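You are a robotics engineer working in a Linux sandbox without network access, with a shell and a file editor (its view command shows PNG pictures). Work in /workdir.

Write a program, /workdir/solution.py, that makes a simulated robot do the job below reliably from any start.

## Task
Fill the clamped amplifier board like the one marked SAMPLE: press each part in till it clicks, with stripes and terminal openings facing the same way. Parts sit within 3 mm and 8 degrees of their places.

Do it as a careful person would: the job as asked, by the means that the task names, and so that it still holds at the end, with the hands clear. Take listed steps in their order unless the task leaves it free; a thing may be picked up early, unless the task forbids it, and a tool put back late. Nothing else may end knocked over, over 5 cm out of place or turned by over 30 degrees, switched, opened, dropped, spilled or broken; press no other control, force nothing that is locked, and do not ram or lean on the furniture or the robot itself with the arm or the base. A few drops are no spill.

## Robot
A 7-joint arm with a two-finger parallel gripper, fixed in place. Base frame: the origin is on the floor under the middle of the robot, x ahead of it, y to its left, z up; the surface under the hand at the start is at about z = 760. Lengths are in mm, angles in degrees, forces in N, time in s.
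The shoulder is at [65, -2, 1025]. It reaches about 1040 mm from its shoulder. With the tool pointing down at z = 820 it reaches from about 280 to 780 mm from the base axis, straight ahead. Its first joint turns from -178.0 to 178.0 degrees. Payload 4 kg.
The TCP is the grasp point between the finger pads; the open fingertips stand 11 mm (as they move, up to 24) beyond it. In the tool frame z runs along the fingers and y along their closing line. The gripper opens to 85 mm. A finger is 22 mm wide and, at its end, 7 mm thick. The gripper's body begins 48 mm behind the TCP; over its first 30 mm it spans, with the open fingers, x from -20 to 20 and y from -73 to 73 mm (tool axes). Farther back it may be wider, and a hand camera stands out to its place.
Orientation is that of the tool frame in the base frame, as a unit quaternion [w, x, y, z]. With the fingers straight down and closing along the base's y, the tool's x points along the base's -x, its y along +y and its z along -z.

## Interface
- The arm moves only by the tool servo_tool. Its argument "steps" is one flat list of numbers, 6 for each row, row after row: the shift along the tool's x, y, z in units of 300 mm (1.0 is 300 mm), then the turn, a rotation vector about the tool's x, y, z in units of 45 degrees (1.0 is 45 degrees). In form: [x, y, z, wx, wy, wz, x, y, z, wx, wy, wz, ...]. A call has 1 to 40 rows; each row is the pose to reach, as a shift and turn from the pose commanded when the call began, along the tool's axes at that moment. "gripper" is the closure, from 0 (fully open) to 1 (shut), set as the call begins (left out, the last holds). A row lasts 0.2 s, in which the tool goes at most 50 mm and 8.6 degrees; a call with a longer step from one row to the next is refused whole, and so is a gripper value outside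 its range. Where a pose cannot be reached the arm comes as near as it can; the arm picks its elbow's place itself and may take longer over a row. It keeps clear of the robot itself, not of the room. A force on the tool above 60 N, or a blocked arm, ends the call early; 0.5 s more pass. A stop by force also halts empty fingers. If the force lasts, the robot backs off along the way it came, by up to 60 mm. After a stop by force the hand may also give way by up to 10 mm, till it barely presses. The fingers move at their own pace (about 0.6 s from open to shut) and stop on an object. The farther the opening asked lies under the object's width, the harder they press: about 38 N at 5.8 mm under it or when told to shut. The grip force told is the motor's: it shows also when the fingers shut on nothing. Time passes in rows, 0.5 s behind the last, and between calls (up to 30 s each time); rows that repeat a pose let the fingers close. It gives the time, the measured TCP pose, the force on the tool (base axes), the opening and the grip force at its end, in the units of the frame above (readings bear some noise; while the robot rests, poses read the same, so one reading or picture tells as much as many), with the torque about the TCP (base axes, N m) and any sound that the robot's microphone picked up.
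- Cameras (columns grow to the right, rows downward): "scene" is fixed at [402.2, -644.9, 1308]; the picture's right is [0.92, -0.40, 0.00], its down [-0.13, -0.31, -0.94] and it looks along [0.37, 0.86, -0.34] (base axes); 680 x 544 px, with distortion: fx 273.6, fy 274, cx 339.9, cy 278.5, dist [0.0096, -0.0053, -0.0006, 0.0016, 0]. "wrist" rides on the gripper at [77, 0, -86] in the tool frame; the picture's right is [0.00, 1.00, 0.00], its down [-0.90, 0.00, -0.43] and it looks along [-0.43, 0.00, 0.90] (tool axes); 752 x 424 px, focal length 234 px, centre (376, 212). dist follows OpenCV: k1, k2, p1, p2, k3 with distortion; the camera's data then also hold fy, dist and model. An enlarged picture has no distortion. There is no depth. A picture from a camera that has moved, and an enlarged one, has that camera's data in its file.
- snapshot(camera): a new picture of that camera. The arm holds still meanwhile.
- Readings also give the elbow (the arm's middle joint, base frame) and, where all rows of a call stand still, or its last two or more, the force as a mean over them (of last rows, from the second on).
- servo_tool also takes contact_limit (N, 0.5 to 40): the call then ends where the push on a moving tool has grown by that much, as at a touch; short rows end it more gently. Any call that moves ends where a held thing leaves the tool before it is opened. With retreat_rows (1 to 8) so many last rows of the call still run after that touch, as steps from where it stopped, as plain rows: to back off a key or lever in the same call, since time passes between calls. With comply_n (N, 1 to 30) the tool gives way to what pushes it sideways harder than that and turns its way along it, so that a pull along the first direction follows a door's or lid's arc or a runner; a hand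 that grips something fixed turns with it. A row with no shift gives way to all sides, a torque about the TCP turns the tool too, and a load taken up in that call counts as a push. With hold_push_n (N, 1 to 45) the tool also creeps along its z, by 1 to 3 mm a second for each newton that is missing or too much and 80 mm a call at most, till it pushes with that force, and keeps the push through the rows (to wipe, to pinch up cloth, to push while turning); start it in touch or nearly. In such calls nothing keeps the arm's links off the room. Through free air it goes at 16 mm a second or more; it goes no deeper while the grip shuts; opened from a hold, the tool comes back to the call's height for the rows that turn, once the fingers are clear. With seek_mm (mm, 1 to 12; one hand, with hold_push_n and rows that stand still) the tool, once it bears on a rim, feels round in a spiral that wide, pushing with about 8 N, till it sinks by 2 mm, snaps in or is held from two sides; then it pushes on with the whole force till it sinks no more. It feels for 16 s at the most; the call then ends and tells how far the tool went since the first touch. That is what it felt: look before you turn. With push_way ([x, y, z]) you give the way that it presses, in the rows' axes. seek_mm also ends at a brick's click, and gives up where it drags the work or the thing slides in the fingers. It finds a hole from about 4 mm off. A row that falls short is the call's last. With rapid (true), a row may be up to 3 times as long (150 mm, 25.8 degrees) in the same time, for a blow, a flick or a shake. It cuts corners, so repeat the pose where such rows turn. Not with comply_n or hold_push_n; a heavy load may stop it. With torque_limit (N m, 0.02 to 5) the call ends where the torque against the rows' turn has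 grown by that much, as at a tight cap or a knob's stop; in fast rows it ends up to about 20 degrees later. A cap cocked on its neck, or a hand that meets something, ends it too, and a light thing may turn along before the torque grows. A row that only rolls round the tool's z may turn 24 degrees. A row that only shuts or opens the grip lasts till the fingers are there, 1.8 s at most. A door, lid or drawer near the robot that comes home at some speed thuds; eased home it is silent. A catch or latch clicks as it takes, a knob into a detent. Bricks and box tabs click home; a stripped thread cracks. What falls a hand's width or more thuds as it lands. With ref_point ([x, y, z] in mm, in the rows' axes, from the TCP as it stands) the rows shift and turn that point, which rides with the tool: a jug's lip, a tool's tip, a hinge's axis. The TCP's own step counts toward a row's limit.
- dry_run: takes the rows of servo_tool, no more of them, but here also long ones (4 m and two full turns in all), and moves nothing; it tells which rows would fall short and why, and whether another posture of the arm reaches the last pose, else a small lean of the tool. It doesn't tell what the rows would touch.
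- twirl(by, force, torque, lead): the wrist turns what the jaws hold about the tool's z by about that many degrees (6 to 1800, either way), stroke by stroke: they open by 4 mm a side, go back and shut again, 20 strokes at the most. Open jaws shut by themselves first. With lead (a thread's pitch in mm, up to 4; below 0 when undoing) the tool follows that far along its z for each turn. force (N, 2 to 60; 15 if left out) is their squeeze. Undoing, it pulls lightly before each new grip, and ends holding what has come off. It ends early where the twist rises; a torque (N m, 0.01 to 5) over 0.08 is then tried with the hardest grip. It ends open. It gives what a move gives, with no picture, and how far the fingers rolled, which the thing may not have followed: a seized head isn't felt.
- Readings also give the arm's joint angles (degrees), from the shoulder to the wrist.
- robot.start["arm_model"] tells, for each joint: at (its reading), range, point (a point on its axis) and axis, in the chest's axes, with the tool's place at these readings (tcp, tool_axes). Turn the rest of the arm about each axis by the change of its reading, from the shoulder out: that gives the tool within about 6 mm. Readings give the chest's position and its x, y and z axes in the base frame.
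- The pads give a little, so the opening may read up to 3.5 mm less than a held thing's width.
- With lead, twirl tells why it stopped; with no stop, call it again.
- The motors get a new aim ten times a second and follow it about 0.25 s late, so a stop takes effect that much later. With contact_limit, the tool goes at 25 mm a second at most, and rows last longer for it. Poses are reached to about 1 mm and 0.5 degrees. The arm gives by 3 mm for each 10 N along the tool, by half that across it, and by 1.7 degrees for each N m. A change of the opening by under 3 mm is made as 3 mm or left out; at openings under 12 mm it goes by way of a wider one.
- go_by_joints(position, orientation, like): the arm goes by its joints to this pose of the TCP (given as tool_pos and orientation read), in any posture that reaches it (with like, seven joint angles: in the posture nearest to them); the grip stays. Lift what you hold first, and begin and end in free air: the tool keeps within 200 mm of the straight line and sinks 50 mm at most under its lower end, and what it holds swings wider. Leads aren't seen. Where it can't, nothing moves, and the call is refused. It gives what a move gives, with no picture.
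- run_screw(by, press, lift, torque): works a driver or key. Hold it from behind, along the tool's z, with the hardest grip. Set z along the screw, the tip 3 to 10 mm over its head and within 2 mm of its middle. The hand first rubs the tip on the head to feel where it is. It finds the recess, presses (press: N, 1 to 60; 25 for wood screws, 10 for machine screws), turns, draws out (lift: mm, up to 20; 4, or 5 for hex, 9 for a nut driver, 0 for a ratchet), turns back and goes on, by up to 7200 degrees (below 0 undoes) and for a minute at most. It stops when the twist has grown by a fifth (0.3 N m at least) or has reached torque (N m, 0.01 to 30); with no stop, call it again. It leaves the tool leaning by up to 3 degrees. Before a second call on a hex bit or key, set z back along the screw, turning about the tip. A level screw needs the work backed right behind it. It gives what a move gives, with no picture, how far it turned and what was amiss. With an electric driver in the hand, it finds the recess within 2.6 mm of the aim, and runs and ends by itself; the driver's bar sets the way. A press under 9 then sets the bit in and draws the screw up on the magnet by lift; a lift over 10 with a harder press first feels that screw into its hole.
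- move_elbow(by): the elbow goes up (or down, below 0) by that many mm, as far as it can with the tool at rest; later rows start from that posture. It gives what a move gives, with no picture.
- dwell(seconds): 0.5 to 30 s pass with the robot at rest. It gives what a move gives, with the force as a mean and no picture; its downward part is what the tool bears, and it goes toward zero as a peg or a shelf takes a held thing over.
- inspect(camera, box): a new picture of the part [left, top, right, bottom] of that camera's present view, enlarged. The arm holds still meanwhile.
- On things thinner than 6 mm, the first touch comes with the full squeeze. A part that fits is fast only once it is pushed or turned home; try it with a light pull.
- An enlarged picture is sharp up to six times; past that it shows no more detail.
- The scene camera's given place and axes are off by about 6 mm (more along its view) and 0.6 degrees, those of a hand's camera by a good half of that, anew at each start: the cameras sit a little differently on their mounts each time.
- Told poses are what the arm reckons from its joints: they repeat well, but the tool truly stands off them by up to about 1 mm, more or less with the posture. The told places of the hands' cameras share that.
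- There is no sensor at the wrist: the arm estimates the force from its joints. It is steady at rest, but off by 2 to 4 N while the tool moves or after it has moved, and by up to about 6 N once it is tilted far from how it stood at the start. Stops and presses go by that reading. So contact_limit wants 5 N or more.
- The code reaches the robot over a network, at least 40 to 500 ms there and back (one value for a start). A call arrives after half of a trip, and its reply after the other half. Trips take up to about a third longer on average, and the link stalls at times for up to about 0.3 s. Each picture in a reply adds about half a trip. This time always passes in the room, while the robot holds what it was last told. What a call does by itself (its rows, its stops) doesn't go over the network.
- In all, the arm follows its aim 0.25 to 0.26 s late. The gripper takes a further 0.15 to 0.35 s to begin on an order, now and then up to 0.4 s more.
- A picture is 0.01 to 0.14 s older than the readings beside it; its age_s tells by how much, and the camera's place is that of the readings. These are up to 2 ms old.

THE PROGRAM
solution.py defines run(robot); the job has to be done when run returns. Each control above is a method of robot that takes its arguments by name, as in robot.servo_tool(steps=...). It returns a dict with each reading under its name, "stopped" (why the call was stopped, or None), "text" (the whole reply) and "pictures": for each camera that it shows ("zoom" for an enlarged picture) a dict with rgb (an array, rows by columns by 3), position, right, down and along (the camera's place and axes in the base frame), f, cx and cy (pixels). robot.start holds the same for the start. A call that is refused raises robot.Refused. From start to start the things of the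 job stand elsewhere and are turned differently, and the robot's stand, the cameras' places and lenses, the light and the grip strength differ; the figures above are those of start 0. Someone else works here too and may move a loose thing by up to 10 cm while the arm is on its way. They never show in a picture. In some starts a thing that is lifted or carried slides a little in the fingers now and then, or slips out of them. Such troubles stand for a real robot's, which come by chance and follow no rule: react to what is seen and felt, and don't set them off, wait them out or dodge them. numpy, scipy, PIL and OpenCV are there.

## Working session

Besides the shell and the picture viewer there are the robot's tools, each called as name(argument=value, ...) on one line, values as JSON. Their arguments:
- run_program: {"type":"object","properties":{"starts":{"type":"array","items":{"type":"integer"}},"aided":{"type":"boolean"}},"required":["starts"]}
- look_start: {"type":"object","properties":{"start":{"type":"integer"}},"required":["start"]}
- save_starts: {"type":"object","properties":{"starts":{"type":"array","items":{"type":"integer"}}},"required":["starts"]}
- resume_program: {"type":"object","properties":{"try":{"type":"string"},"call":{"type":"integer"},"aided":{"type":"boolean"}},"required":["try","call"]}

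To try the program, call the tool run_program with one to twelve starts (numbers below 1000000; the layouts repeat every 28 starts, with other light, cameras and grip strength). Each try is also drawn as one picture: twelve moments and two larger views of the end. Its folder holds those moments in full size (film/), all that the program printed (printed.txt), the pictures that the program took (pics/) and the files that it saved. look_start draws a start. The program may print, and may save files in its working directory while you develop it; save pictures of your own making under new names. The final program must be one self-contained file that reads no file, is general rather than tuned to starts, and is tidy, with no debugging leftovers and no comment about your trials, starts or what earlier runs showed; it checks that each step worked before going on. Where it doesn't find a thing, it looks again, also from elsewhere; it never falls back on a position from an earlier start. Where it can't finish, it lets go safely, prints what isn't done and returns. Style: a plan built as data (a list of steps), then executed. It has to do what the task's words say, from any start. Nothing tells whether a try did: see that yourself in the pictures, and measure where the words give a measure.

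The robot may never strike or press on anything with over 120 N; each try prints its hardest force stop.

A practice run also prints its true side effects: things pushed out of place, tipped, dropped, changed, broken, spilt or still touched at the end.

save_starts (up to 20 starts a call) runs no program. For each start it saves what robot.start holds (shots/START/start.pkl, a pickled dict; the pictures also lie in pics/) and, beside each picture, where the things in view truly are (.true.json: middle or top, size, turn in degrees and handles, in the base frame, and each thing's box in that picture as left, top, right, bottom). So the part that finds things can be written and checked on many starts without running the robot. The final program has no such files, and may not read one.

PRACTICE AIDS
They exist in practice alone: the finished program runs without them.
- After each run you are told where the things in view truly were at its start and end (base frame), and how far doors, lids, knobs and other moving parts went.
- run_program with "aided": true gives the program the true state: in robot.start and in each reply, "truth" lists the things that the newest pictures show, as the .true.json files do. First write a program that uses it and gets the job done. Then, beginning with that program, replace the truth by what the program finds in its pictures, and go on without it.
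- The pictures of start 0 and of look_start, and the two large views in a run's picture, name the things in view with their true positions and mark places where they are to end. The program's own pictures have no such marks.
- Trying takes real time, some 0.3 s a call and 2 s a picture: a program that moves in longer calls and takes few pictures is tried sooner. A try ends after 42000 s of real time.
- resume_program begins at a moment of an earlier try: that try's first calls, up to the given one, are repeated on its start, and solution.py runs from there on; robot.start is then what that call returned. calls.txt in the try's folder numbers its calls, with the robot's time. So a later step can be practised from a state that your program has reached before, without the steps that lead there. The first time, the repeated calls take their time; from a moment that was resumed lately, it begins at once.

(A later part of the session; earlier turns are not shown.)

run_program(starts=[39,12,13,42,18,54,29], aided=true)

```text
start 39: the program ran to its end; ended at 3371 s after 1340 calls; force stops 0; side effects: none; picture: runs/031_start39/film.png
truly, at the start (base frame, mm): red plug fuse middle [704.0, 222.0, 763.0], turned 16.0 degrees; blue plug fuse middle [609.0, 122.0, 763.0], turned -34.0 degrees; yellow film capacitor middle [736.0, 187.0, 765.0], turned 13.0 degrees; yellow film capacitor middle [579.0, 96.0, 765.0], turned 66.0 degrees; grey terminal block middle [415.0, 248.0, 766.0], turned -3.0 degrees; grey terminal block middle [344.0, 328.0, 766.0], turned 62.0 degrees; orange relay middle [593.0, 381.0, 768.0], turned 139.0 degrees; orange relay middle [734.0, 247.0, 768.0], turned 49.0 degrees; copper choke middle [691.0, 167.0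, 769.0], turned -168.0 degrees; copper choke middle [448.0, 213.0, 769.0], turned 125.0 degrees; slim green capacitor middle [527.0, 106.0, 766.0], turned -126.0 degrees; slim green capacitor middle [636.0, 76.0, 766.0], turned 140.0 degrees; slim purple capacitor middle [496.0, 166.0, 766.0], turned 124.0 degrees; slim purple capacitor middle [373.0, 294.0, 766.0], turned -155.0 degrees; heat sink middle [659.0, 263.0, 785.0], turned -45.0 degrees; large black capacitor middle [557.0, 464.0, 772.0], turned -3.0 degrees
truly, at the end (base frame, mm): red plug fuse middle [319.0, 536.0, 786.0], turned -45.0 degrees; blue plug fuse middle [339.0, 516.0, 786.0], turned 135.0 degrees; yellow film capacitor middle [427.0, 429.0, 788.0], turned -45.0 degrees; yellow film capacitor middle [445.0, 410.0, 788.0], turned -45.0 degrees; grey terminal block middle [367.0, 428.0, 788.0], turned -45.0 degrees; grey terminal block middle [290.0, 504.0, 788.0], turned -44.0 degrees; orange relay middle [341.0, 453.0, 788.0], turned -45.0 degrees; orange relay middle [316.0, 479.0, 788.0], turned -45.0 degrees; copper choke middle [450.0, 465.0, 789.0], turned 136.0 degrees; copper choke middle [472.0, 443.0, 789.0], turned -45.0 degrees; slim green capacitor middle [358.0, 497.0, 790.0], turned -45.0 degrees; slim green capacitor middle [409.0, 446.0, 790.0], turned -45.0 degrees; slim purple capacitor middle [392.0, 463.0, 790.0], turned -45.0 degrees; slim purple capacitor middle [375.0, 480.0, 790.0], turned -44.0 degrees; heat sink middle [416.0, 499.0, 795.0], turned 135.0 degrees; large black capacitor middle [382.0, 533.0, 798.0], turned -46.0 degrees
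fit J2: the arm was stopped on its way: stopped in row 13: the held thing left the tool; the commanded pose is now the measured one
fit J2: the arm was stopped on its way: stopped in row 9: the held thing left the tool; the commanded pose is now the measured one
fit F2: the arm was stopped on its way: stopped in row 1: the held thing left the tool; the commanded pose is now the measured one
fit F1: the arm was stopped on its way: stopped in row 22: the held thing left the tool; the commanded pose is now the measured one
all parts have clicked in
END fitted 19 real s 3111 {'serv': 2261, 'snap': 1, 'insp': 231, 'move': 76} troubles 4 MB 617 cpu 385 [-0.1  0.4 -0.1  0.  -0.1 -0.2]

start 12: the program ran to its end; ended at 3460 s after 1471 calls; force stops 0; side effects: none; picture: runs/031_start12/film.png
truly, at the start (base frame, mm): red plug fuse middle [431.0, 282.0, 763.0], turned -90.0 degrees; blue plug fuse middle [458.0, 359.0, 763.0], turned -70.0 degrees; yellow film capacitor middle [664.0, 406.0, 765.0], turned 141.0 degrees; yellow film capacitor middle [717.0, 161.0, 765.0], turned -152.0 degrees; grey terminal block middle [576.0, 153.0, 766.0], turned -137.0 degrees; grey terminal block middle [741.0, 255.0, 766.0], turned 22.0 degrees; orange relay middle [491.0, 272.0, 768.0], turned -75.0 degrees; orange relay middle [357.0, 388.0, 768.0], turned -72.0 degrees; copper choke middle [629.0, 114.0, 769.0], turned 166.0 degrees; copper choke middle [536.0, 213.0, 769.0], turned -61.0 degrees; slim green capacitor middle [522.0, 418.0, 766.0], turned -74.0 degrees; slim green capacitor middle [548.0, 464.0, 766.0], turned -140.0 degrees; slim purple capacitor middle [537.0, 509.0, 766.0], turned -69.0 degrees; slim purple capacitor middle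 [474.0, 235.0, 766.0], turned 11.0 degrees; heat sink middle [694.0, 299.0, 785.0], turned -45.0 degrees; large black capacitor middle [401.0, 315.0, 772.0], turned -91.0 degrees
truly, at the end (base frame, mm): red plug fuse middle [355.0, 571.0, 786.0], turned 135.0 degrees; blue plug fuse middle [375.0, 552.0, 786.0], turned -45.0 degrees; yellow film capacitor middle [462.0, 464.0, 788.0], turned -45.0 degrees; grey terminal block middle [326.0, 540.0, 788.0], turned -45.0 degrees; grey terminal block middle [402.0, 463.0, 788.0], turned -45.0 degrees; orange relay middle [377.0, 489.0, 788.0], turned -45.0 degrees; orange relay middle [351.0, 514.0, 788.0], turned -45.0 degrees; copper choke middle [485.0, 501.0, 789.0], turned 134.0 degrees; copper choke middle [508.0, 478.0, 789.0], turned -44.0 degrees; slim green capacitor middle [394.0, 533.0, 790.0], turned -45.0 degrees; slim purple capacitor middle [411.0, 516.0, 790.0], turned -45.0 degrees; heat sink middle [452.0, 534.0, 795.0], turned -45.0 degrees; large black capacitor middle [389.0, 597.0, 798.0], turned -45.0 degrees; large black capacitor middle [417.0, 569.0, 798.0], turned -44.0 degrees; sample amplifier board middle [195.0, 676.0, 789.0], turned -46.0 degrees; blue memory stick middle [448.0, 644.0, 764.0], turned 25.0 degrees
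fit K1: the arm was stopped on its way: stopped in row 13: the held thing left the tool; the commanded pose is now the measured one
fit L1: the arm was stopped on its way: stopped in row 5: the held thing left the tool; the commanded pose is now the measured one
fit F1: the arm was stopped on its way: stopped in row 16: the held thing left the tool; the commanded pose is now the measured one
fit HS1: the heat sink is stuck in the foam
all parts have clicked in
END fitted 19 real s 3586 {'serv': 2307, 'snap': 1, 'insp': 239, 'move': 20, 'go_b': 2} troubles 4 MB 858 cpu 531 [ 0.2 -0.6 -0.1  0.   0.  -0.2]

start 13: the program ran to its end; ended at 3298 s after 1274 calls; force stops 0; side effects: none; picture: runs/031_start13/film.png
truly, at the start (base frame, mm): red plug fuse middle [520.0, 356.0, 763.0], turned -131.0 degrees; blue plug fuse middle [458.0, 229.0, 763.0], turned -96.0 degrees; yellow film capacitor middle [537.0, 361.0, 765.0], turned 131.0 degrees; yellow film capacitor middle [482.0, 315.0, 765.0], turned -70.0 degrees; grey terminal block middle [572.0, 82.0, 766.0], turned -77.0 degrees; grey terminal block middle [479.0, 190.0, 766.0], turned 172.0 degrees; orange relay middle [433.0, 291.0, 773.0], turned 140.0 degrees; orange relay middle [634.0, 79.0, 768.0], turned -67.0 degrees; copper choke middle [403.0, 266.0, 769.0], turned -80.0 degrees; copper choke middle [653.0, 33.0, 769.0], turned -36.0 degrees; slim green capacitor middle [499.0, 150.0, 766.0], turned 151.0 degrees; slim green capacitor middle [700.0, 93.0, 766.0], turned 137.0 degrees; slim purple capacitor middle [563.0, 381.0, 766.0], turned 142.0 degrees; slim purple capacitor middle [750.0, 108.0, 766.0], turned 25.0 degrees; heat sink middle [591.0, 241.0, 786.0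], turned 44.0 degrees; large black capacitor middle [604.0, 380.0, 776.0], turned 45.0 degrees
truly, at the end (base frame, mm): red plug fuse middle [355.0, 501.0, 786.0], turned -45.0 degrees; blue plug fuse middle [375.0, 481.0, 786.0], turned -45.0 degrees; yellow film capacitor middle [481.0, 375.0, 788.0], turned -45.0 degrees; yellow film capacitor middle [462.0, 393.0, 788.0], turned -45.0 degrees; grey terminal block middle [326.0, 469.0, 788.0], turned -44.0 degrees; grey terminal block middle [402.0, 393.0, 788.0], turned -45.0 degrees; orange relay middle [377.0, 418.0, 788.0], turned -45.0 degrees; orange relay middle [351.0, 443.0, 788.0], turned -44.0 degrees; copper choke middle [508.0, 407.0, 789.0], turned -47.0 degrees; copper choke middle [485.0, 430.0, 789.0], turned -44.0 degrees; slim green capacitor middle [445.0, 411.0, 790.0], turned -45.0 degrees; slim green capacitor middle [394.0, 462.0, 790.0], turned -45.0 degrees; slim purple capacitor middle [428.0, 428.0, 790.0], turned -46.0 degrees; slim purple capacitor middle [411.0, 445.0, 790.0], turned -48.0 degrees; heat sink middle [452.0, 463.0, 795.0], turned -45.0 degrees; large black capacitor middle [417.0, 498.0, 798.0], turned -46.0 degrees
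fit K2: the arm was stopped on its way: stopped in row 6: the held thing left the tool; the commanded pose is now the measured one
fit C6: there is no room to take the purple capacitor
fit C6: there is no room to take the purple capacitor
fit C8: there is no room to take the film capacitor
fit C8: there is no room to take the film capacitor
fit F1: there is no room to take the red fuse
fit F1: there is no room to take the red fuse
all parts have clicked in
END fitted 19 real s 3416 {'serv': 2220, 'snap': 1, 'insp': 233, 'move': 21} troubles 7 MB 632 cpu 439 [ 0.5 -0.3 -0.1  0.  -0.  -0.2]

start 42: the program ran to its end; ended at 3028 s after 1205 calls; force stops 14, the hardest at 66 N; side effects: none; picture: runs/031_start42/film.png
truly, at the start (base frame, mm): red plug fuse middle [436.0, 415.0, 763.0], turned -35.0 degrees; blue plug fuse middle [346.0, 426.0, 769.0], turned -65.0 degrees; yellow film capacitor middle [656.0, 390.0, 765.0], turned -29.0 degrees; yellow film capacitor middle [604.0, 145.0, 765.0], turned -51.0 degrees; grey terminal block middle [508.0, 199.0, 766.0], turned 5.0 degrees; grey terminal block middle [546.0, 155.0, 766.0], turned -28.0 degrees; orange relay middle [427.0, 308.0, 768.0], turned 68.0 degrees; orange relay middle [554.0, 204.0, 768.0], turned 111.0 degrees; copper choke middle [717.0, 225.0, 769.0], turned 17.0 degrees; copper choke middle [591.0, 478.0, 769.0], turned 55.0 degrees; slim green capacitor middle [482.0, 239.0, 766.0], turned -39.0 degrees; slim green capacitor middle [407.0, 356.0, 766.0], turned -84.0 degrees; slim purple capacitor middle [492.0, 332.0, 782.0], turned 130.0 degrees; slim purple capacitor middle [731.0, 298.0, 766.0], turned -46.0 degrees; heat sink middle [692.0, 357.0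, 772.0], turned 131.0 degrees; large black capacitor middle [489.0, 468.0, 772.0], turned -137.0 degrees
truly, at the end (base frame, mm): red plug fuse middle [319.0, 607.0, 786.0], turned -45.0 degrees; blue plug fuse middle [337.0, 586.0, 791.0], turned -45.0 degrees; yellow film capacitor middle [445.0, 481.0, 788.0], turned -44.0 degrees; yellow film capacitor middle [427.0, 499.0, 788.0], turned -45.0 degrees; grey terminal block middle [290.0, 575.0, 788.0], turned -45.0 degrees; grey terminal block middle [367.0, 499.0, 788.0], turned -44.0 degrees; orange relay middle [316.0, 550.0, 788.0], turned -45.0 degrees; orange relay middle [341.0, 524.0, 788.0], turned -45.0 degrees; copper choke middle [450.0, 536.0, 789.0], turned -43.0 degrees; copper choke middle [472.0, 514.0, 789.0], turned -46.0 degrees; slim green capacitor middle [358.0, 568.0, 790.0], turned -45.0 degrees; slim green capacitor middle [409.0, 517.0, 790.0], turned -46.0 degrees; slim purple capacitor middle [392.0, 534.0, 790.0], turned -45.0 degrees; slim purple capacitor middle [375.0, 551.0, 790.0], turned -45.0 degrees; heat sink middle [416.0, 569.0, 795.0], turned 135.0 degrees; large black capacitor middle [382.0, 604.0, 798.0], turned -44.0 degrees
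fit VOL: the knob has something in the fingers' way
fit K2: the arm was stopped on its way: stopped in row 18: the held thing left the tool; the commanded pose is now the measured one
fit C6: the purple capacitor is stuck in the foam
not done: 1 of the fitted parts did not click
END fitted 19 real s 2980 {'serv': 2082, 'snap': 4, 'insp': 183, 'move': 73, 'go_b': 9} troubles 3 MB 526 cpu 381 [ 0.3 -0.6 -0.2  0.   0.1 -0.3]

start 18: the program ran to its end; ended at 2787 s after 1058 calls; force stops 0; side effects: none; picture: runs/031_start18/film.png
truly, at the start (base frame, mm): red plug fuse middle [504.0, 398.0, 763.0], turned 171.0 degrees; blue plug fuse middle [342.0, 216.0, 763.0], turned 137.0 degrees; yellow film capacitor middle [664.0, 245.0, 765.0], turned 122.0 degrees; yellow film capacitor middle [568.0, 51.0, 765.0], turned 59.0 degrees; grey terminal block middle [607.0, 122.0, 766.0], turned 152.0 degrees; grey terminal block middle [407.0, 312.0, 766.0], turned -16.0 degrees; orange relay middle [427.0, 181.0, 768.0], turned -48.0 degrees; orange relay middle [258.0, 338.0, 768.0], turned 60.0 degrees; copper choke middle [611.0, 290.0, 773.0], turned 20.0 degrees; copper choke middle [643.0, 58.0, 769.0], turned 74.0 degrees; slim green capacitor middle [472.0, 317.0, 781.0], turned -45.0 degrees; slim green capacitor middle [478.0, 430.0, 766.0], turned 171.0 degrees; slim purple capacitor middle [529.0, 376.0, 766.0], turned -33.0 degrees; slim purple capacitor middle [375.0, 243.0, 766.0], turned 144.0 degrees; heat sink middle [472.0, 137.0, 771.0], turned -139.0 degrees; large black capacitor middle [471.0, 372.0, 772.0], turned 137.0 degrees
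truly, at the end (base frame, mm): red plug fuse middle [284.0, 501.0, 786.0], turned -44.0 degrees; blue plug fuse middle [304.0, 481.0, 786.0], turned -45.0 degrees; yellow film capacitor middle [410.0, 375.0, 788.0], turned -45.0 degrees; yellow film capacitor middle [392.0, 393.0, 788.0], turned 135.0 degrees; grey terminal block middle [255.0, 469.0, 788.0], turned -45.0 degrees; grey terminal block middle [331.0, 393.0, 788.0], turned -45.0 degrees; orange relay middle [306.0, 418.0, 788.0], turned 135.0 degrees; orange relay middle [281.0, 443.0, 788.0], turned -45.0 degrees; copper choke middle [437.0, 407.0, 789.0], turned -44.0 degrees; copper choke middle [414.0, 430.0, 789.0], turned -43.0 degrees; slim green capacitor middle [374.0, 411.0, 790.0], turned -45.0 degrees; slim green capacitor middle [323.0, 462.0, 790.0], turned -45.0 degrees; slim purple capacitor middle [357.0, 428.0, 790.0], turned -45.0 degrees; slim purple capacitor middle [340.0, 445.0, 790.0], turned -45.0 degrees; heat sink middle [381.0, 463.0, 795.0], turned 135.0 degrees; large black capacitor middle [346.0, 498.0, 798.0], turned -45.0 degrees
all parts have clicked in
END fitted 19 real s 3000 {'serv': 1934, 'snap': 1, 'insp': 179, 'move': 55} troubles 0 MB 532 cpu 271 [-0.4 -0.3 -0.1  1.7  0.   0.6]

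start 54: the program ran to its end; ended at 3140 s after 1171 calls; force stops 0; side effects: none; picture: runs/031_start54/film.png
truly, at the start (base frame, mm): red plug fuse middle [781.0, 202.0, 763.0], turned -108.0 degrees; blue plug fuse middle [404.0, 258.0, 763.0], turned 149.0 degrees; yellow film capacitor middle [460.0, 221.0, 765.0], turned -10.0 degrees; yellow film capacitor middle [491.0, 147.0, 765.0], turned 27.0 degrees; grey terminal block middle [735.0, 158.0, 766.0], turned -73.0 degrees; grey terminal block middle [584.0, 82.0, 766.0], turned 142.0 degrees; orange relay middle [307.0, 345.0, 768.0], turned 117.0 degrees; orange relay middle [631.0, 34.0, 768.0], turned -28.0 degrees; copper choke middle [465.0, 306.0, 771.0], turned -7.0 degrees; copper choke middle [365.0, 295.0, 769.0], turned -180.0 degrees; slim green capacitor middle [564.0, 479.0, 767.0], turned 44.0 degrees; slim green capacitor middle [686.0, 122.0, 766.0], turned -155.0 degrees; slim purple capacitor middle [516.0, 341.0, 766.0], turned -35.0 degrees; slim purple capacitor middle [526.0, 137.0, 766.0], turned 20.0 degrees; heat sink middle [693.0, 271.0, 786.0], turned 45.0 degrees; large black capacitor middle [543.0, 375.0, 773.0], turned -45.0 degrees
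truly, at the end (base frame, mm): red plug fuse middle [355.0, 501.0, 786.0], turned -45.0 degrees; blue plug fuse middle [375.0, 481.0, 786.0], turned -45.0 degrees; yellow film capacitor middle [481.0, 375.0, 788.0], turned -44.0 degrees; yellow film capacitor middle [462.0, 393.0, 788.0], turned 135.0 degrees; grey terminal block middle [326.0, 469.0, 788.0], turned -45.0 degrees; grey terminal block middle [402.0, 393.0, 788.0], turned -45.0 degrees; orange relay middle [351.0, 443.0, 788.0], turned -45.0 degrees; orange relay middle [377.0, 418.0, 788.0], turned -45.0 degrees; copper choke middle [508.0, 407.0, 789.0], turned -45.0 degrees; copper choke middle [485.0, 430.0, 789.0], turned -45.0 degrees; slim green capacitor middle [445.0, 411.0, 790.0], turned -44.0 degrees; slim green capacitor middle [394.0, 462.0, 790.0], turned -45.0 degrees; slim purple capacitor middle [428.0, 428.0, 790.0], turned -45.0 degrees; slim purple capacitor middle [411.0, 445.0, 790.0], turned -44.0 degrees; heat sink middle [452.0, 463.0, 795.0], turned -45.0 degrees; large black capacitor middle [417.0, 498.0, 798.0], turned -44.0 degrees
fit C7: the arm was stopped on its way: stopped in row 14: the held thing left the tool; the commanded pose is now the measured one
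fit C6: there is no room to take the purple capacitor
all parts have clicked in
END fitted 19 real s 3233 {'serv': 2262, 'snap': 4, 'insp': 176, 'move': 30} troubles 2 MB 562 cpu 360 [-0.5 -0.1 -0.2  0.  -0.  -0.3]

start 29: the program ran to its end; ended at 3914 s after 1453 calls; force stops 0; side effects: none; picture: runs/031_start29/film.png
truly, at the start (base frame, mm): red plug fuse middle [809.0, 164.0, 763.0], turned 31.0 degrees; blue plug fuse middle [481.0, 322.0, 768.0], turned 66.0 degrees; yellow film capacitor middle [735.0, 105.0, 765.0], turned -86.0 degrees; yellow film capacitor middle [772.0, 126.0, 765.0], turned -147.0 degrees; grey terminal block middle [573.0, 138.0, 766.0], turned -4.0 degrees; grey terminal block middle [716.0, 46.0, 766.0], turned -71.0 degrees; orange relay middle [594.0, 164.0, 768.0], turned 54.0 degrees; orange relay middle [656.0, 73.0, 768.0], turned 139.0 degrees; copper choke middle [782.0, 287.0, 769.0], turned 42.0 degrees; copper choke middle [623.0, 115.0, 769.0], turned 38.0 degrees; slim green capacitor middle [587.0, 345.0, 766.0], turned 55.0 degrees; slim green capacitor middle [516.0, 204.0, 766.0], turned 163.0 degrees; slim purple capacitor middle [558.0, 312.0, 766.0], turned -21.0 degrees; slim purple capacitor middle [570.0, 184.0, 766.0], turned 117.0 degrees; heat sink middle [835.0, 103.0, 771.0], turned -16.0 degrees; large black capacitor middle [625.0, 393.0, 775.0], turned -21.0 degrees
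truly, at the end (base frame, mm): red plug fuse middle [425.0, 501.0, 786.0], turned -46.0 degrees; blue plug fuse middle [445.0, 481.0, 786.0], turned -45.0 degrees; yellow film capacitor middle [551.0, 375.0, 788.0], turned -45.0 degrees; yellow film capacitor middle [533.0, 393.0, 788.0], turned -45.0 degrees; grey terminal block middle [473.0, 393.0, 788.0], turned -45.0 degrees; grey terminal block middle [397.0, 469.0, 788.0], turned -45.0 degrees; orange relay middle [447.0, 418.0, 788.0], turned -45.0 degrees; orange relay middle [422.0, 444.0, 788.0], turned -45.0 degrees; copper choke middle [578.0, 408.0, 789.0], turned -43.0 degrees; copper choke middle [556.0, 430.0, 789.0], turned 134.0 degrees; slim green capacitor middle [515.0, 411.0, 790.0], turned -42.0 degrees; slim green capacitor middle [465.0, 462.0, 790.0], turned -45.0 degrees; slim purple capacitor middle [498.0, 428.0, 790.0], turned -43.0 degrees; slim purple capacitor middle [481.0, 445.0, 790.0], turned -43.0 degrees; heat sink middle [522.0, 463.0, 795.0], turned -45.0 degrees; large black capacitor middle [488.0, 498.0, 798.0], turned -45.0 degrees
fit C1: the arm was stopped on its way: stopped in row 23: the held thing left the tool; the commanded pose is now the measured one
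fit C1: the pins of the large capacitor do not find the slot
fit F1: the arm was stopped on its way: it fell short
fit F2: the arm was stopped on its way: stopped in row 5: the held thing left the tool; the commanded pose is now the measured one
all parts have clicked in
END fitted 19 real s 3742 {'serv': 2619, 'snap': 1, 'insp': 271, 'move': 67, 'go_b': 8} troubles 4 MB 816 cpu 446 [ 0.4 -0.3 -0.1  0.1  0.  -0.2]
```

```bash
cd /workdir; n=$(grep -n "== F2" runs/031_start42/log.txt | tail -1 | cut -d: -f1); tail -n +$n runs/031_start42/log.txt | grep -v ' foam \[' | cut -c1-210 | head -60; grep -c STOP runs/031_start42/log.txt
```

```text
[931 2285s] == F2
[939 2304s] study blue fuse at [-213.1  -94.1   -7.3] tilt 2 score 0.85 moved 0.3 2 ERR [-0.2 -0.6 -5.6] yaw -1 tilt 180
[939 2304s] PLAN insert blue fuse lean 2 w 5.0 open 13.0 merit 0.57
[942 2311s]   hover match 1.01 shift [ 0.  -0.1  0. ] J [  72.   44.   28.   89.  155.  -54. -101.]
[943 2315s]   lower left 0.1  Fz 2.0 
[944 2317s]   took 5.1 F [0.2, 0.6, 1.7]
[947 2321s]   in hand match shift [-0.2  0.  -0.1] turn 0.0  ERR [-0.8 -0.   5.2] yaw 0 tilt 179
[949 2327s]   lower left -0.2  Fz 6.2 
[950 2344s]   seek [-1.1, -2.6, -0.1] None  Fz 11.0
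[953 2350s]   lower left -0.2  Fz 4.7 
[954 2367s]   seek [-1.7, -2.6, 0.0] None  Fz 9.6
[955 2368s]   INSERTED blue fuse 16 off [-0.2 -2.  -0.5]
[959 2376s]   lower left 6.3 touch Fz 2.2 
[968 2390s] sample  C1:l5/31 L1:c8 K1:r8 C7:f7 VOL:k7 C3:g7/32 C5:p7/34 J1:t6/6 J2:t7/6 C4:g6/28 L2:c7 K2:r9 BASS:k6 C8:f7 HS1:h7 C2:l7/39 F2:b4/151 fitted 17 clicks 16
[968 2390s] == F1
[974 2403s] study red fuse at [-139.6  -40.9  -10.7] tilt 90 score 0.80 moved 0.2 1 ERR [-0.3 -0.5 -0.3] yaw -1 tilt 90
[974 2403s] PLAN lay red fuse! lean 0 w 17.8 open 20.8 merit 0.08
[978 2426s]   hover match 0.85 shift [ 0.3 -0.1  0. ] J [ 61.  49.  25.  80. 158. -56. 113.]
[979 2430s]   lower left -0.0  Fz 2.1 
[980 2432s]   took 17.9 F [0.0, -0.1, 1.2]
[983 2440s]   lower left -0.1 touch Fz 2.6 
[992 2461s] study red fuse at [-11.9  -1.6   2.3] tilt 90 score 0.83 moved 1.6 0 ERR [ 1.2 -0.3 -0.4] yaw -1 tilt 90
[992 2461s] PLAN stand red fuse! lean 64 w 19.0 open 27.0 merit -0.03
[995 2483s]   hover match 0.84 shift [-0.6 -0.6 -0. ] J [  8.  57.   1. 103.  86. -62. -22.]
[996 2488s]   lower left 0.3  Fz 1.4 
[997 2489s]   took 18.7 F [-3.5, 0.7, 1.5]
[1000 2497s]   in hand match shift [-0.  0. -0.] turn -0.0  ERR [ 0.7 -0.9  0.6] yaw 0 tilt 0
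[1002 2501s]   lower left 4.9  Fz 6.0 
[1005 2506s]   lower left 1.4  Fz 1.6 
[1011 2518s] study red fuse at [75.7 61.   6.4] tilt 0 score 0.99 moved 0.7 0 ERR [0.1 0.  0.1] yaw -0 tilt 0
[1011 2518s] PLAN insert red fuse lean 0 w 5.0 open 13.0 merit 0.75
[1014 2530s]   hover match 0.97 shift [ 0.1 -0.3  0. ] J [ 38.  65.  31.  39. 152. -80. 117.]
[1015 2535s]   lower left -0.2  Fz 1.4 
[1016 2536s]   took 5.1 F [-0.3, 1.5, 1.6]
[1019 2544s]   in hand match shift [0. 0. 0.] turn 0.0  ERR [-0.5 -0.1  0. ] yaw 0 tilt 1
[1021 2550s]   lower left 1.6  Fz 7.1 
[1022 2559s]   seek [-0.4, -0.4, -1.2] snap 2: it sank and bears again, or is held from two sides;  Fz 5.7
[1023 2560s]   INSERTED red fuse 17 off [-0.1 -0.6  0.6]
[1025 2563s] == C6
[1031 2574s] study purple capacitor at [-41.1 -57.4  11. ] tilt 0 score 0.91 moved 0.6 2 ERR [-0.  -0.1 -0.3] yaw 1 tilt 0
[1031 2574s] PLAN insert purple capacitor lean 0 w 13.0 open 21.0 merit 0.93
[1034 2584s]   hover match 0.81 shift [0. 0. 0.] J [ 54.  46.  29.  84. 155. -56. -51.]
[1035 2589s]   lower left -0.1  Fz 1.0 
[1036 2590s]   took 12.9 F [-0.5, 0.5, 1.1]
[1040 2595s]   foam came along False tilt 32 13.3
[1044 2600s]   foam came along True tilt 0 12.9
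[1045 2603s]   lower left 5.8 touch Fz 0.1 
[1045 2603s] TROUBLE the purple capacitor is stuck in the foam J [ 58.  50.  36.  85. 147. -56. -45.]
[1054 2616s] study purple capacitor at [-40.7 -57.5  12.7] tilt 3 score 0.79 moved 1.8 3 ERR [ 0.1 -0.4 -0.5] yaw 0 tilt 3
[1054 2616s] == C6
[1060 2626s] study purple capacitor at [-40.9 -57.6  13.4] tilt 3 score 0.78 moved 0.7 0 ERR [-0.1 -0.3  0.1] yaw 1 tilt 3
[1060 2626s] PLAN stand purple capacitor lean 2 w 13.0 open 21.0 merit 0.77
[1063 2654s]   hover match 1.00 shift [0.2 0.3 0. ] J [ 47.  44.  18.  84. 163. -53. 155.]
[1064 2658s]   lower left -0.3  Fz 2.4 
[1065 2660s]   took 12.9 F [-0.4, 0.6, 2.6]
[1069 2666s]   foam came along False tilt 42 12.9
[1073 2671s]   foam came along False tilt 2 12.9
[1078 2683s]   in hand match shift [ 0.1 -0.   0.1] turn -0.0  ERR [ 0.1 -0.8 -0.1] yaw 2 tilt 1
[1080 2687s]   lower left 0.0  Fz 1.6 
[1086 2699s] study purple capacitor at [-0.1 18.3 10.1] tilt 0 score 0.97 moved 0.6 1 ERR [-0.  -0.7 -0.2] yaw -0 tilt 0
1
```

```bash
cd /workdir; wc -l src/*; ls runs | tail -20
```

```text
   304 src/p1_base.py
   206 src/p2_camera.py
   299 src/p3_shapes.py
    57 src/p3b_hand.py
   186 src/p4_fit.py
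   224 src/p5_bench.py
   195 src/p5b_setup.py
   169 src/p6_eyes.py
   297 src/p7_plan.py
   532 src/p8_job.py
  2469 total
029_start11
029_start12
029_start13
029_start14
029_start8
029_start9
030_start15
030_start16
030_start18
030_start21
030_start23
030_start25
030_start26
031_start12
031_start13
031_start18
031_start29
031_start39
031_start42
031_start54
```

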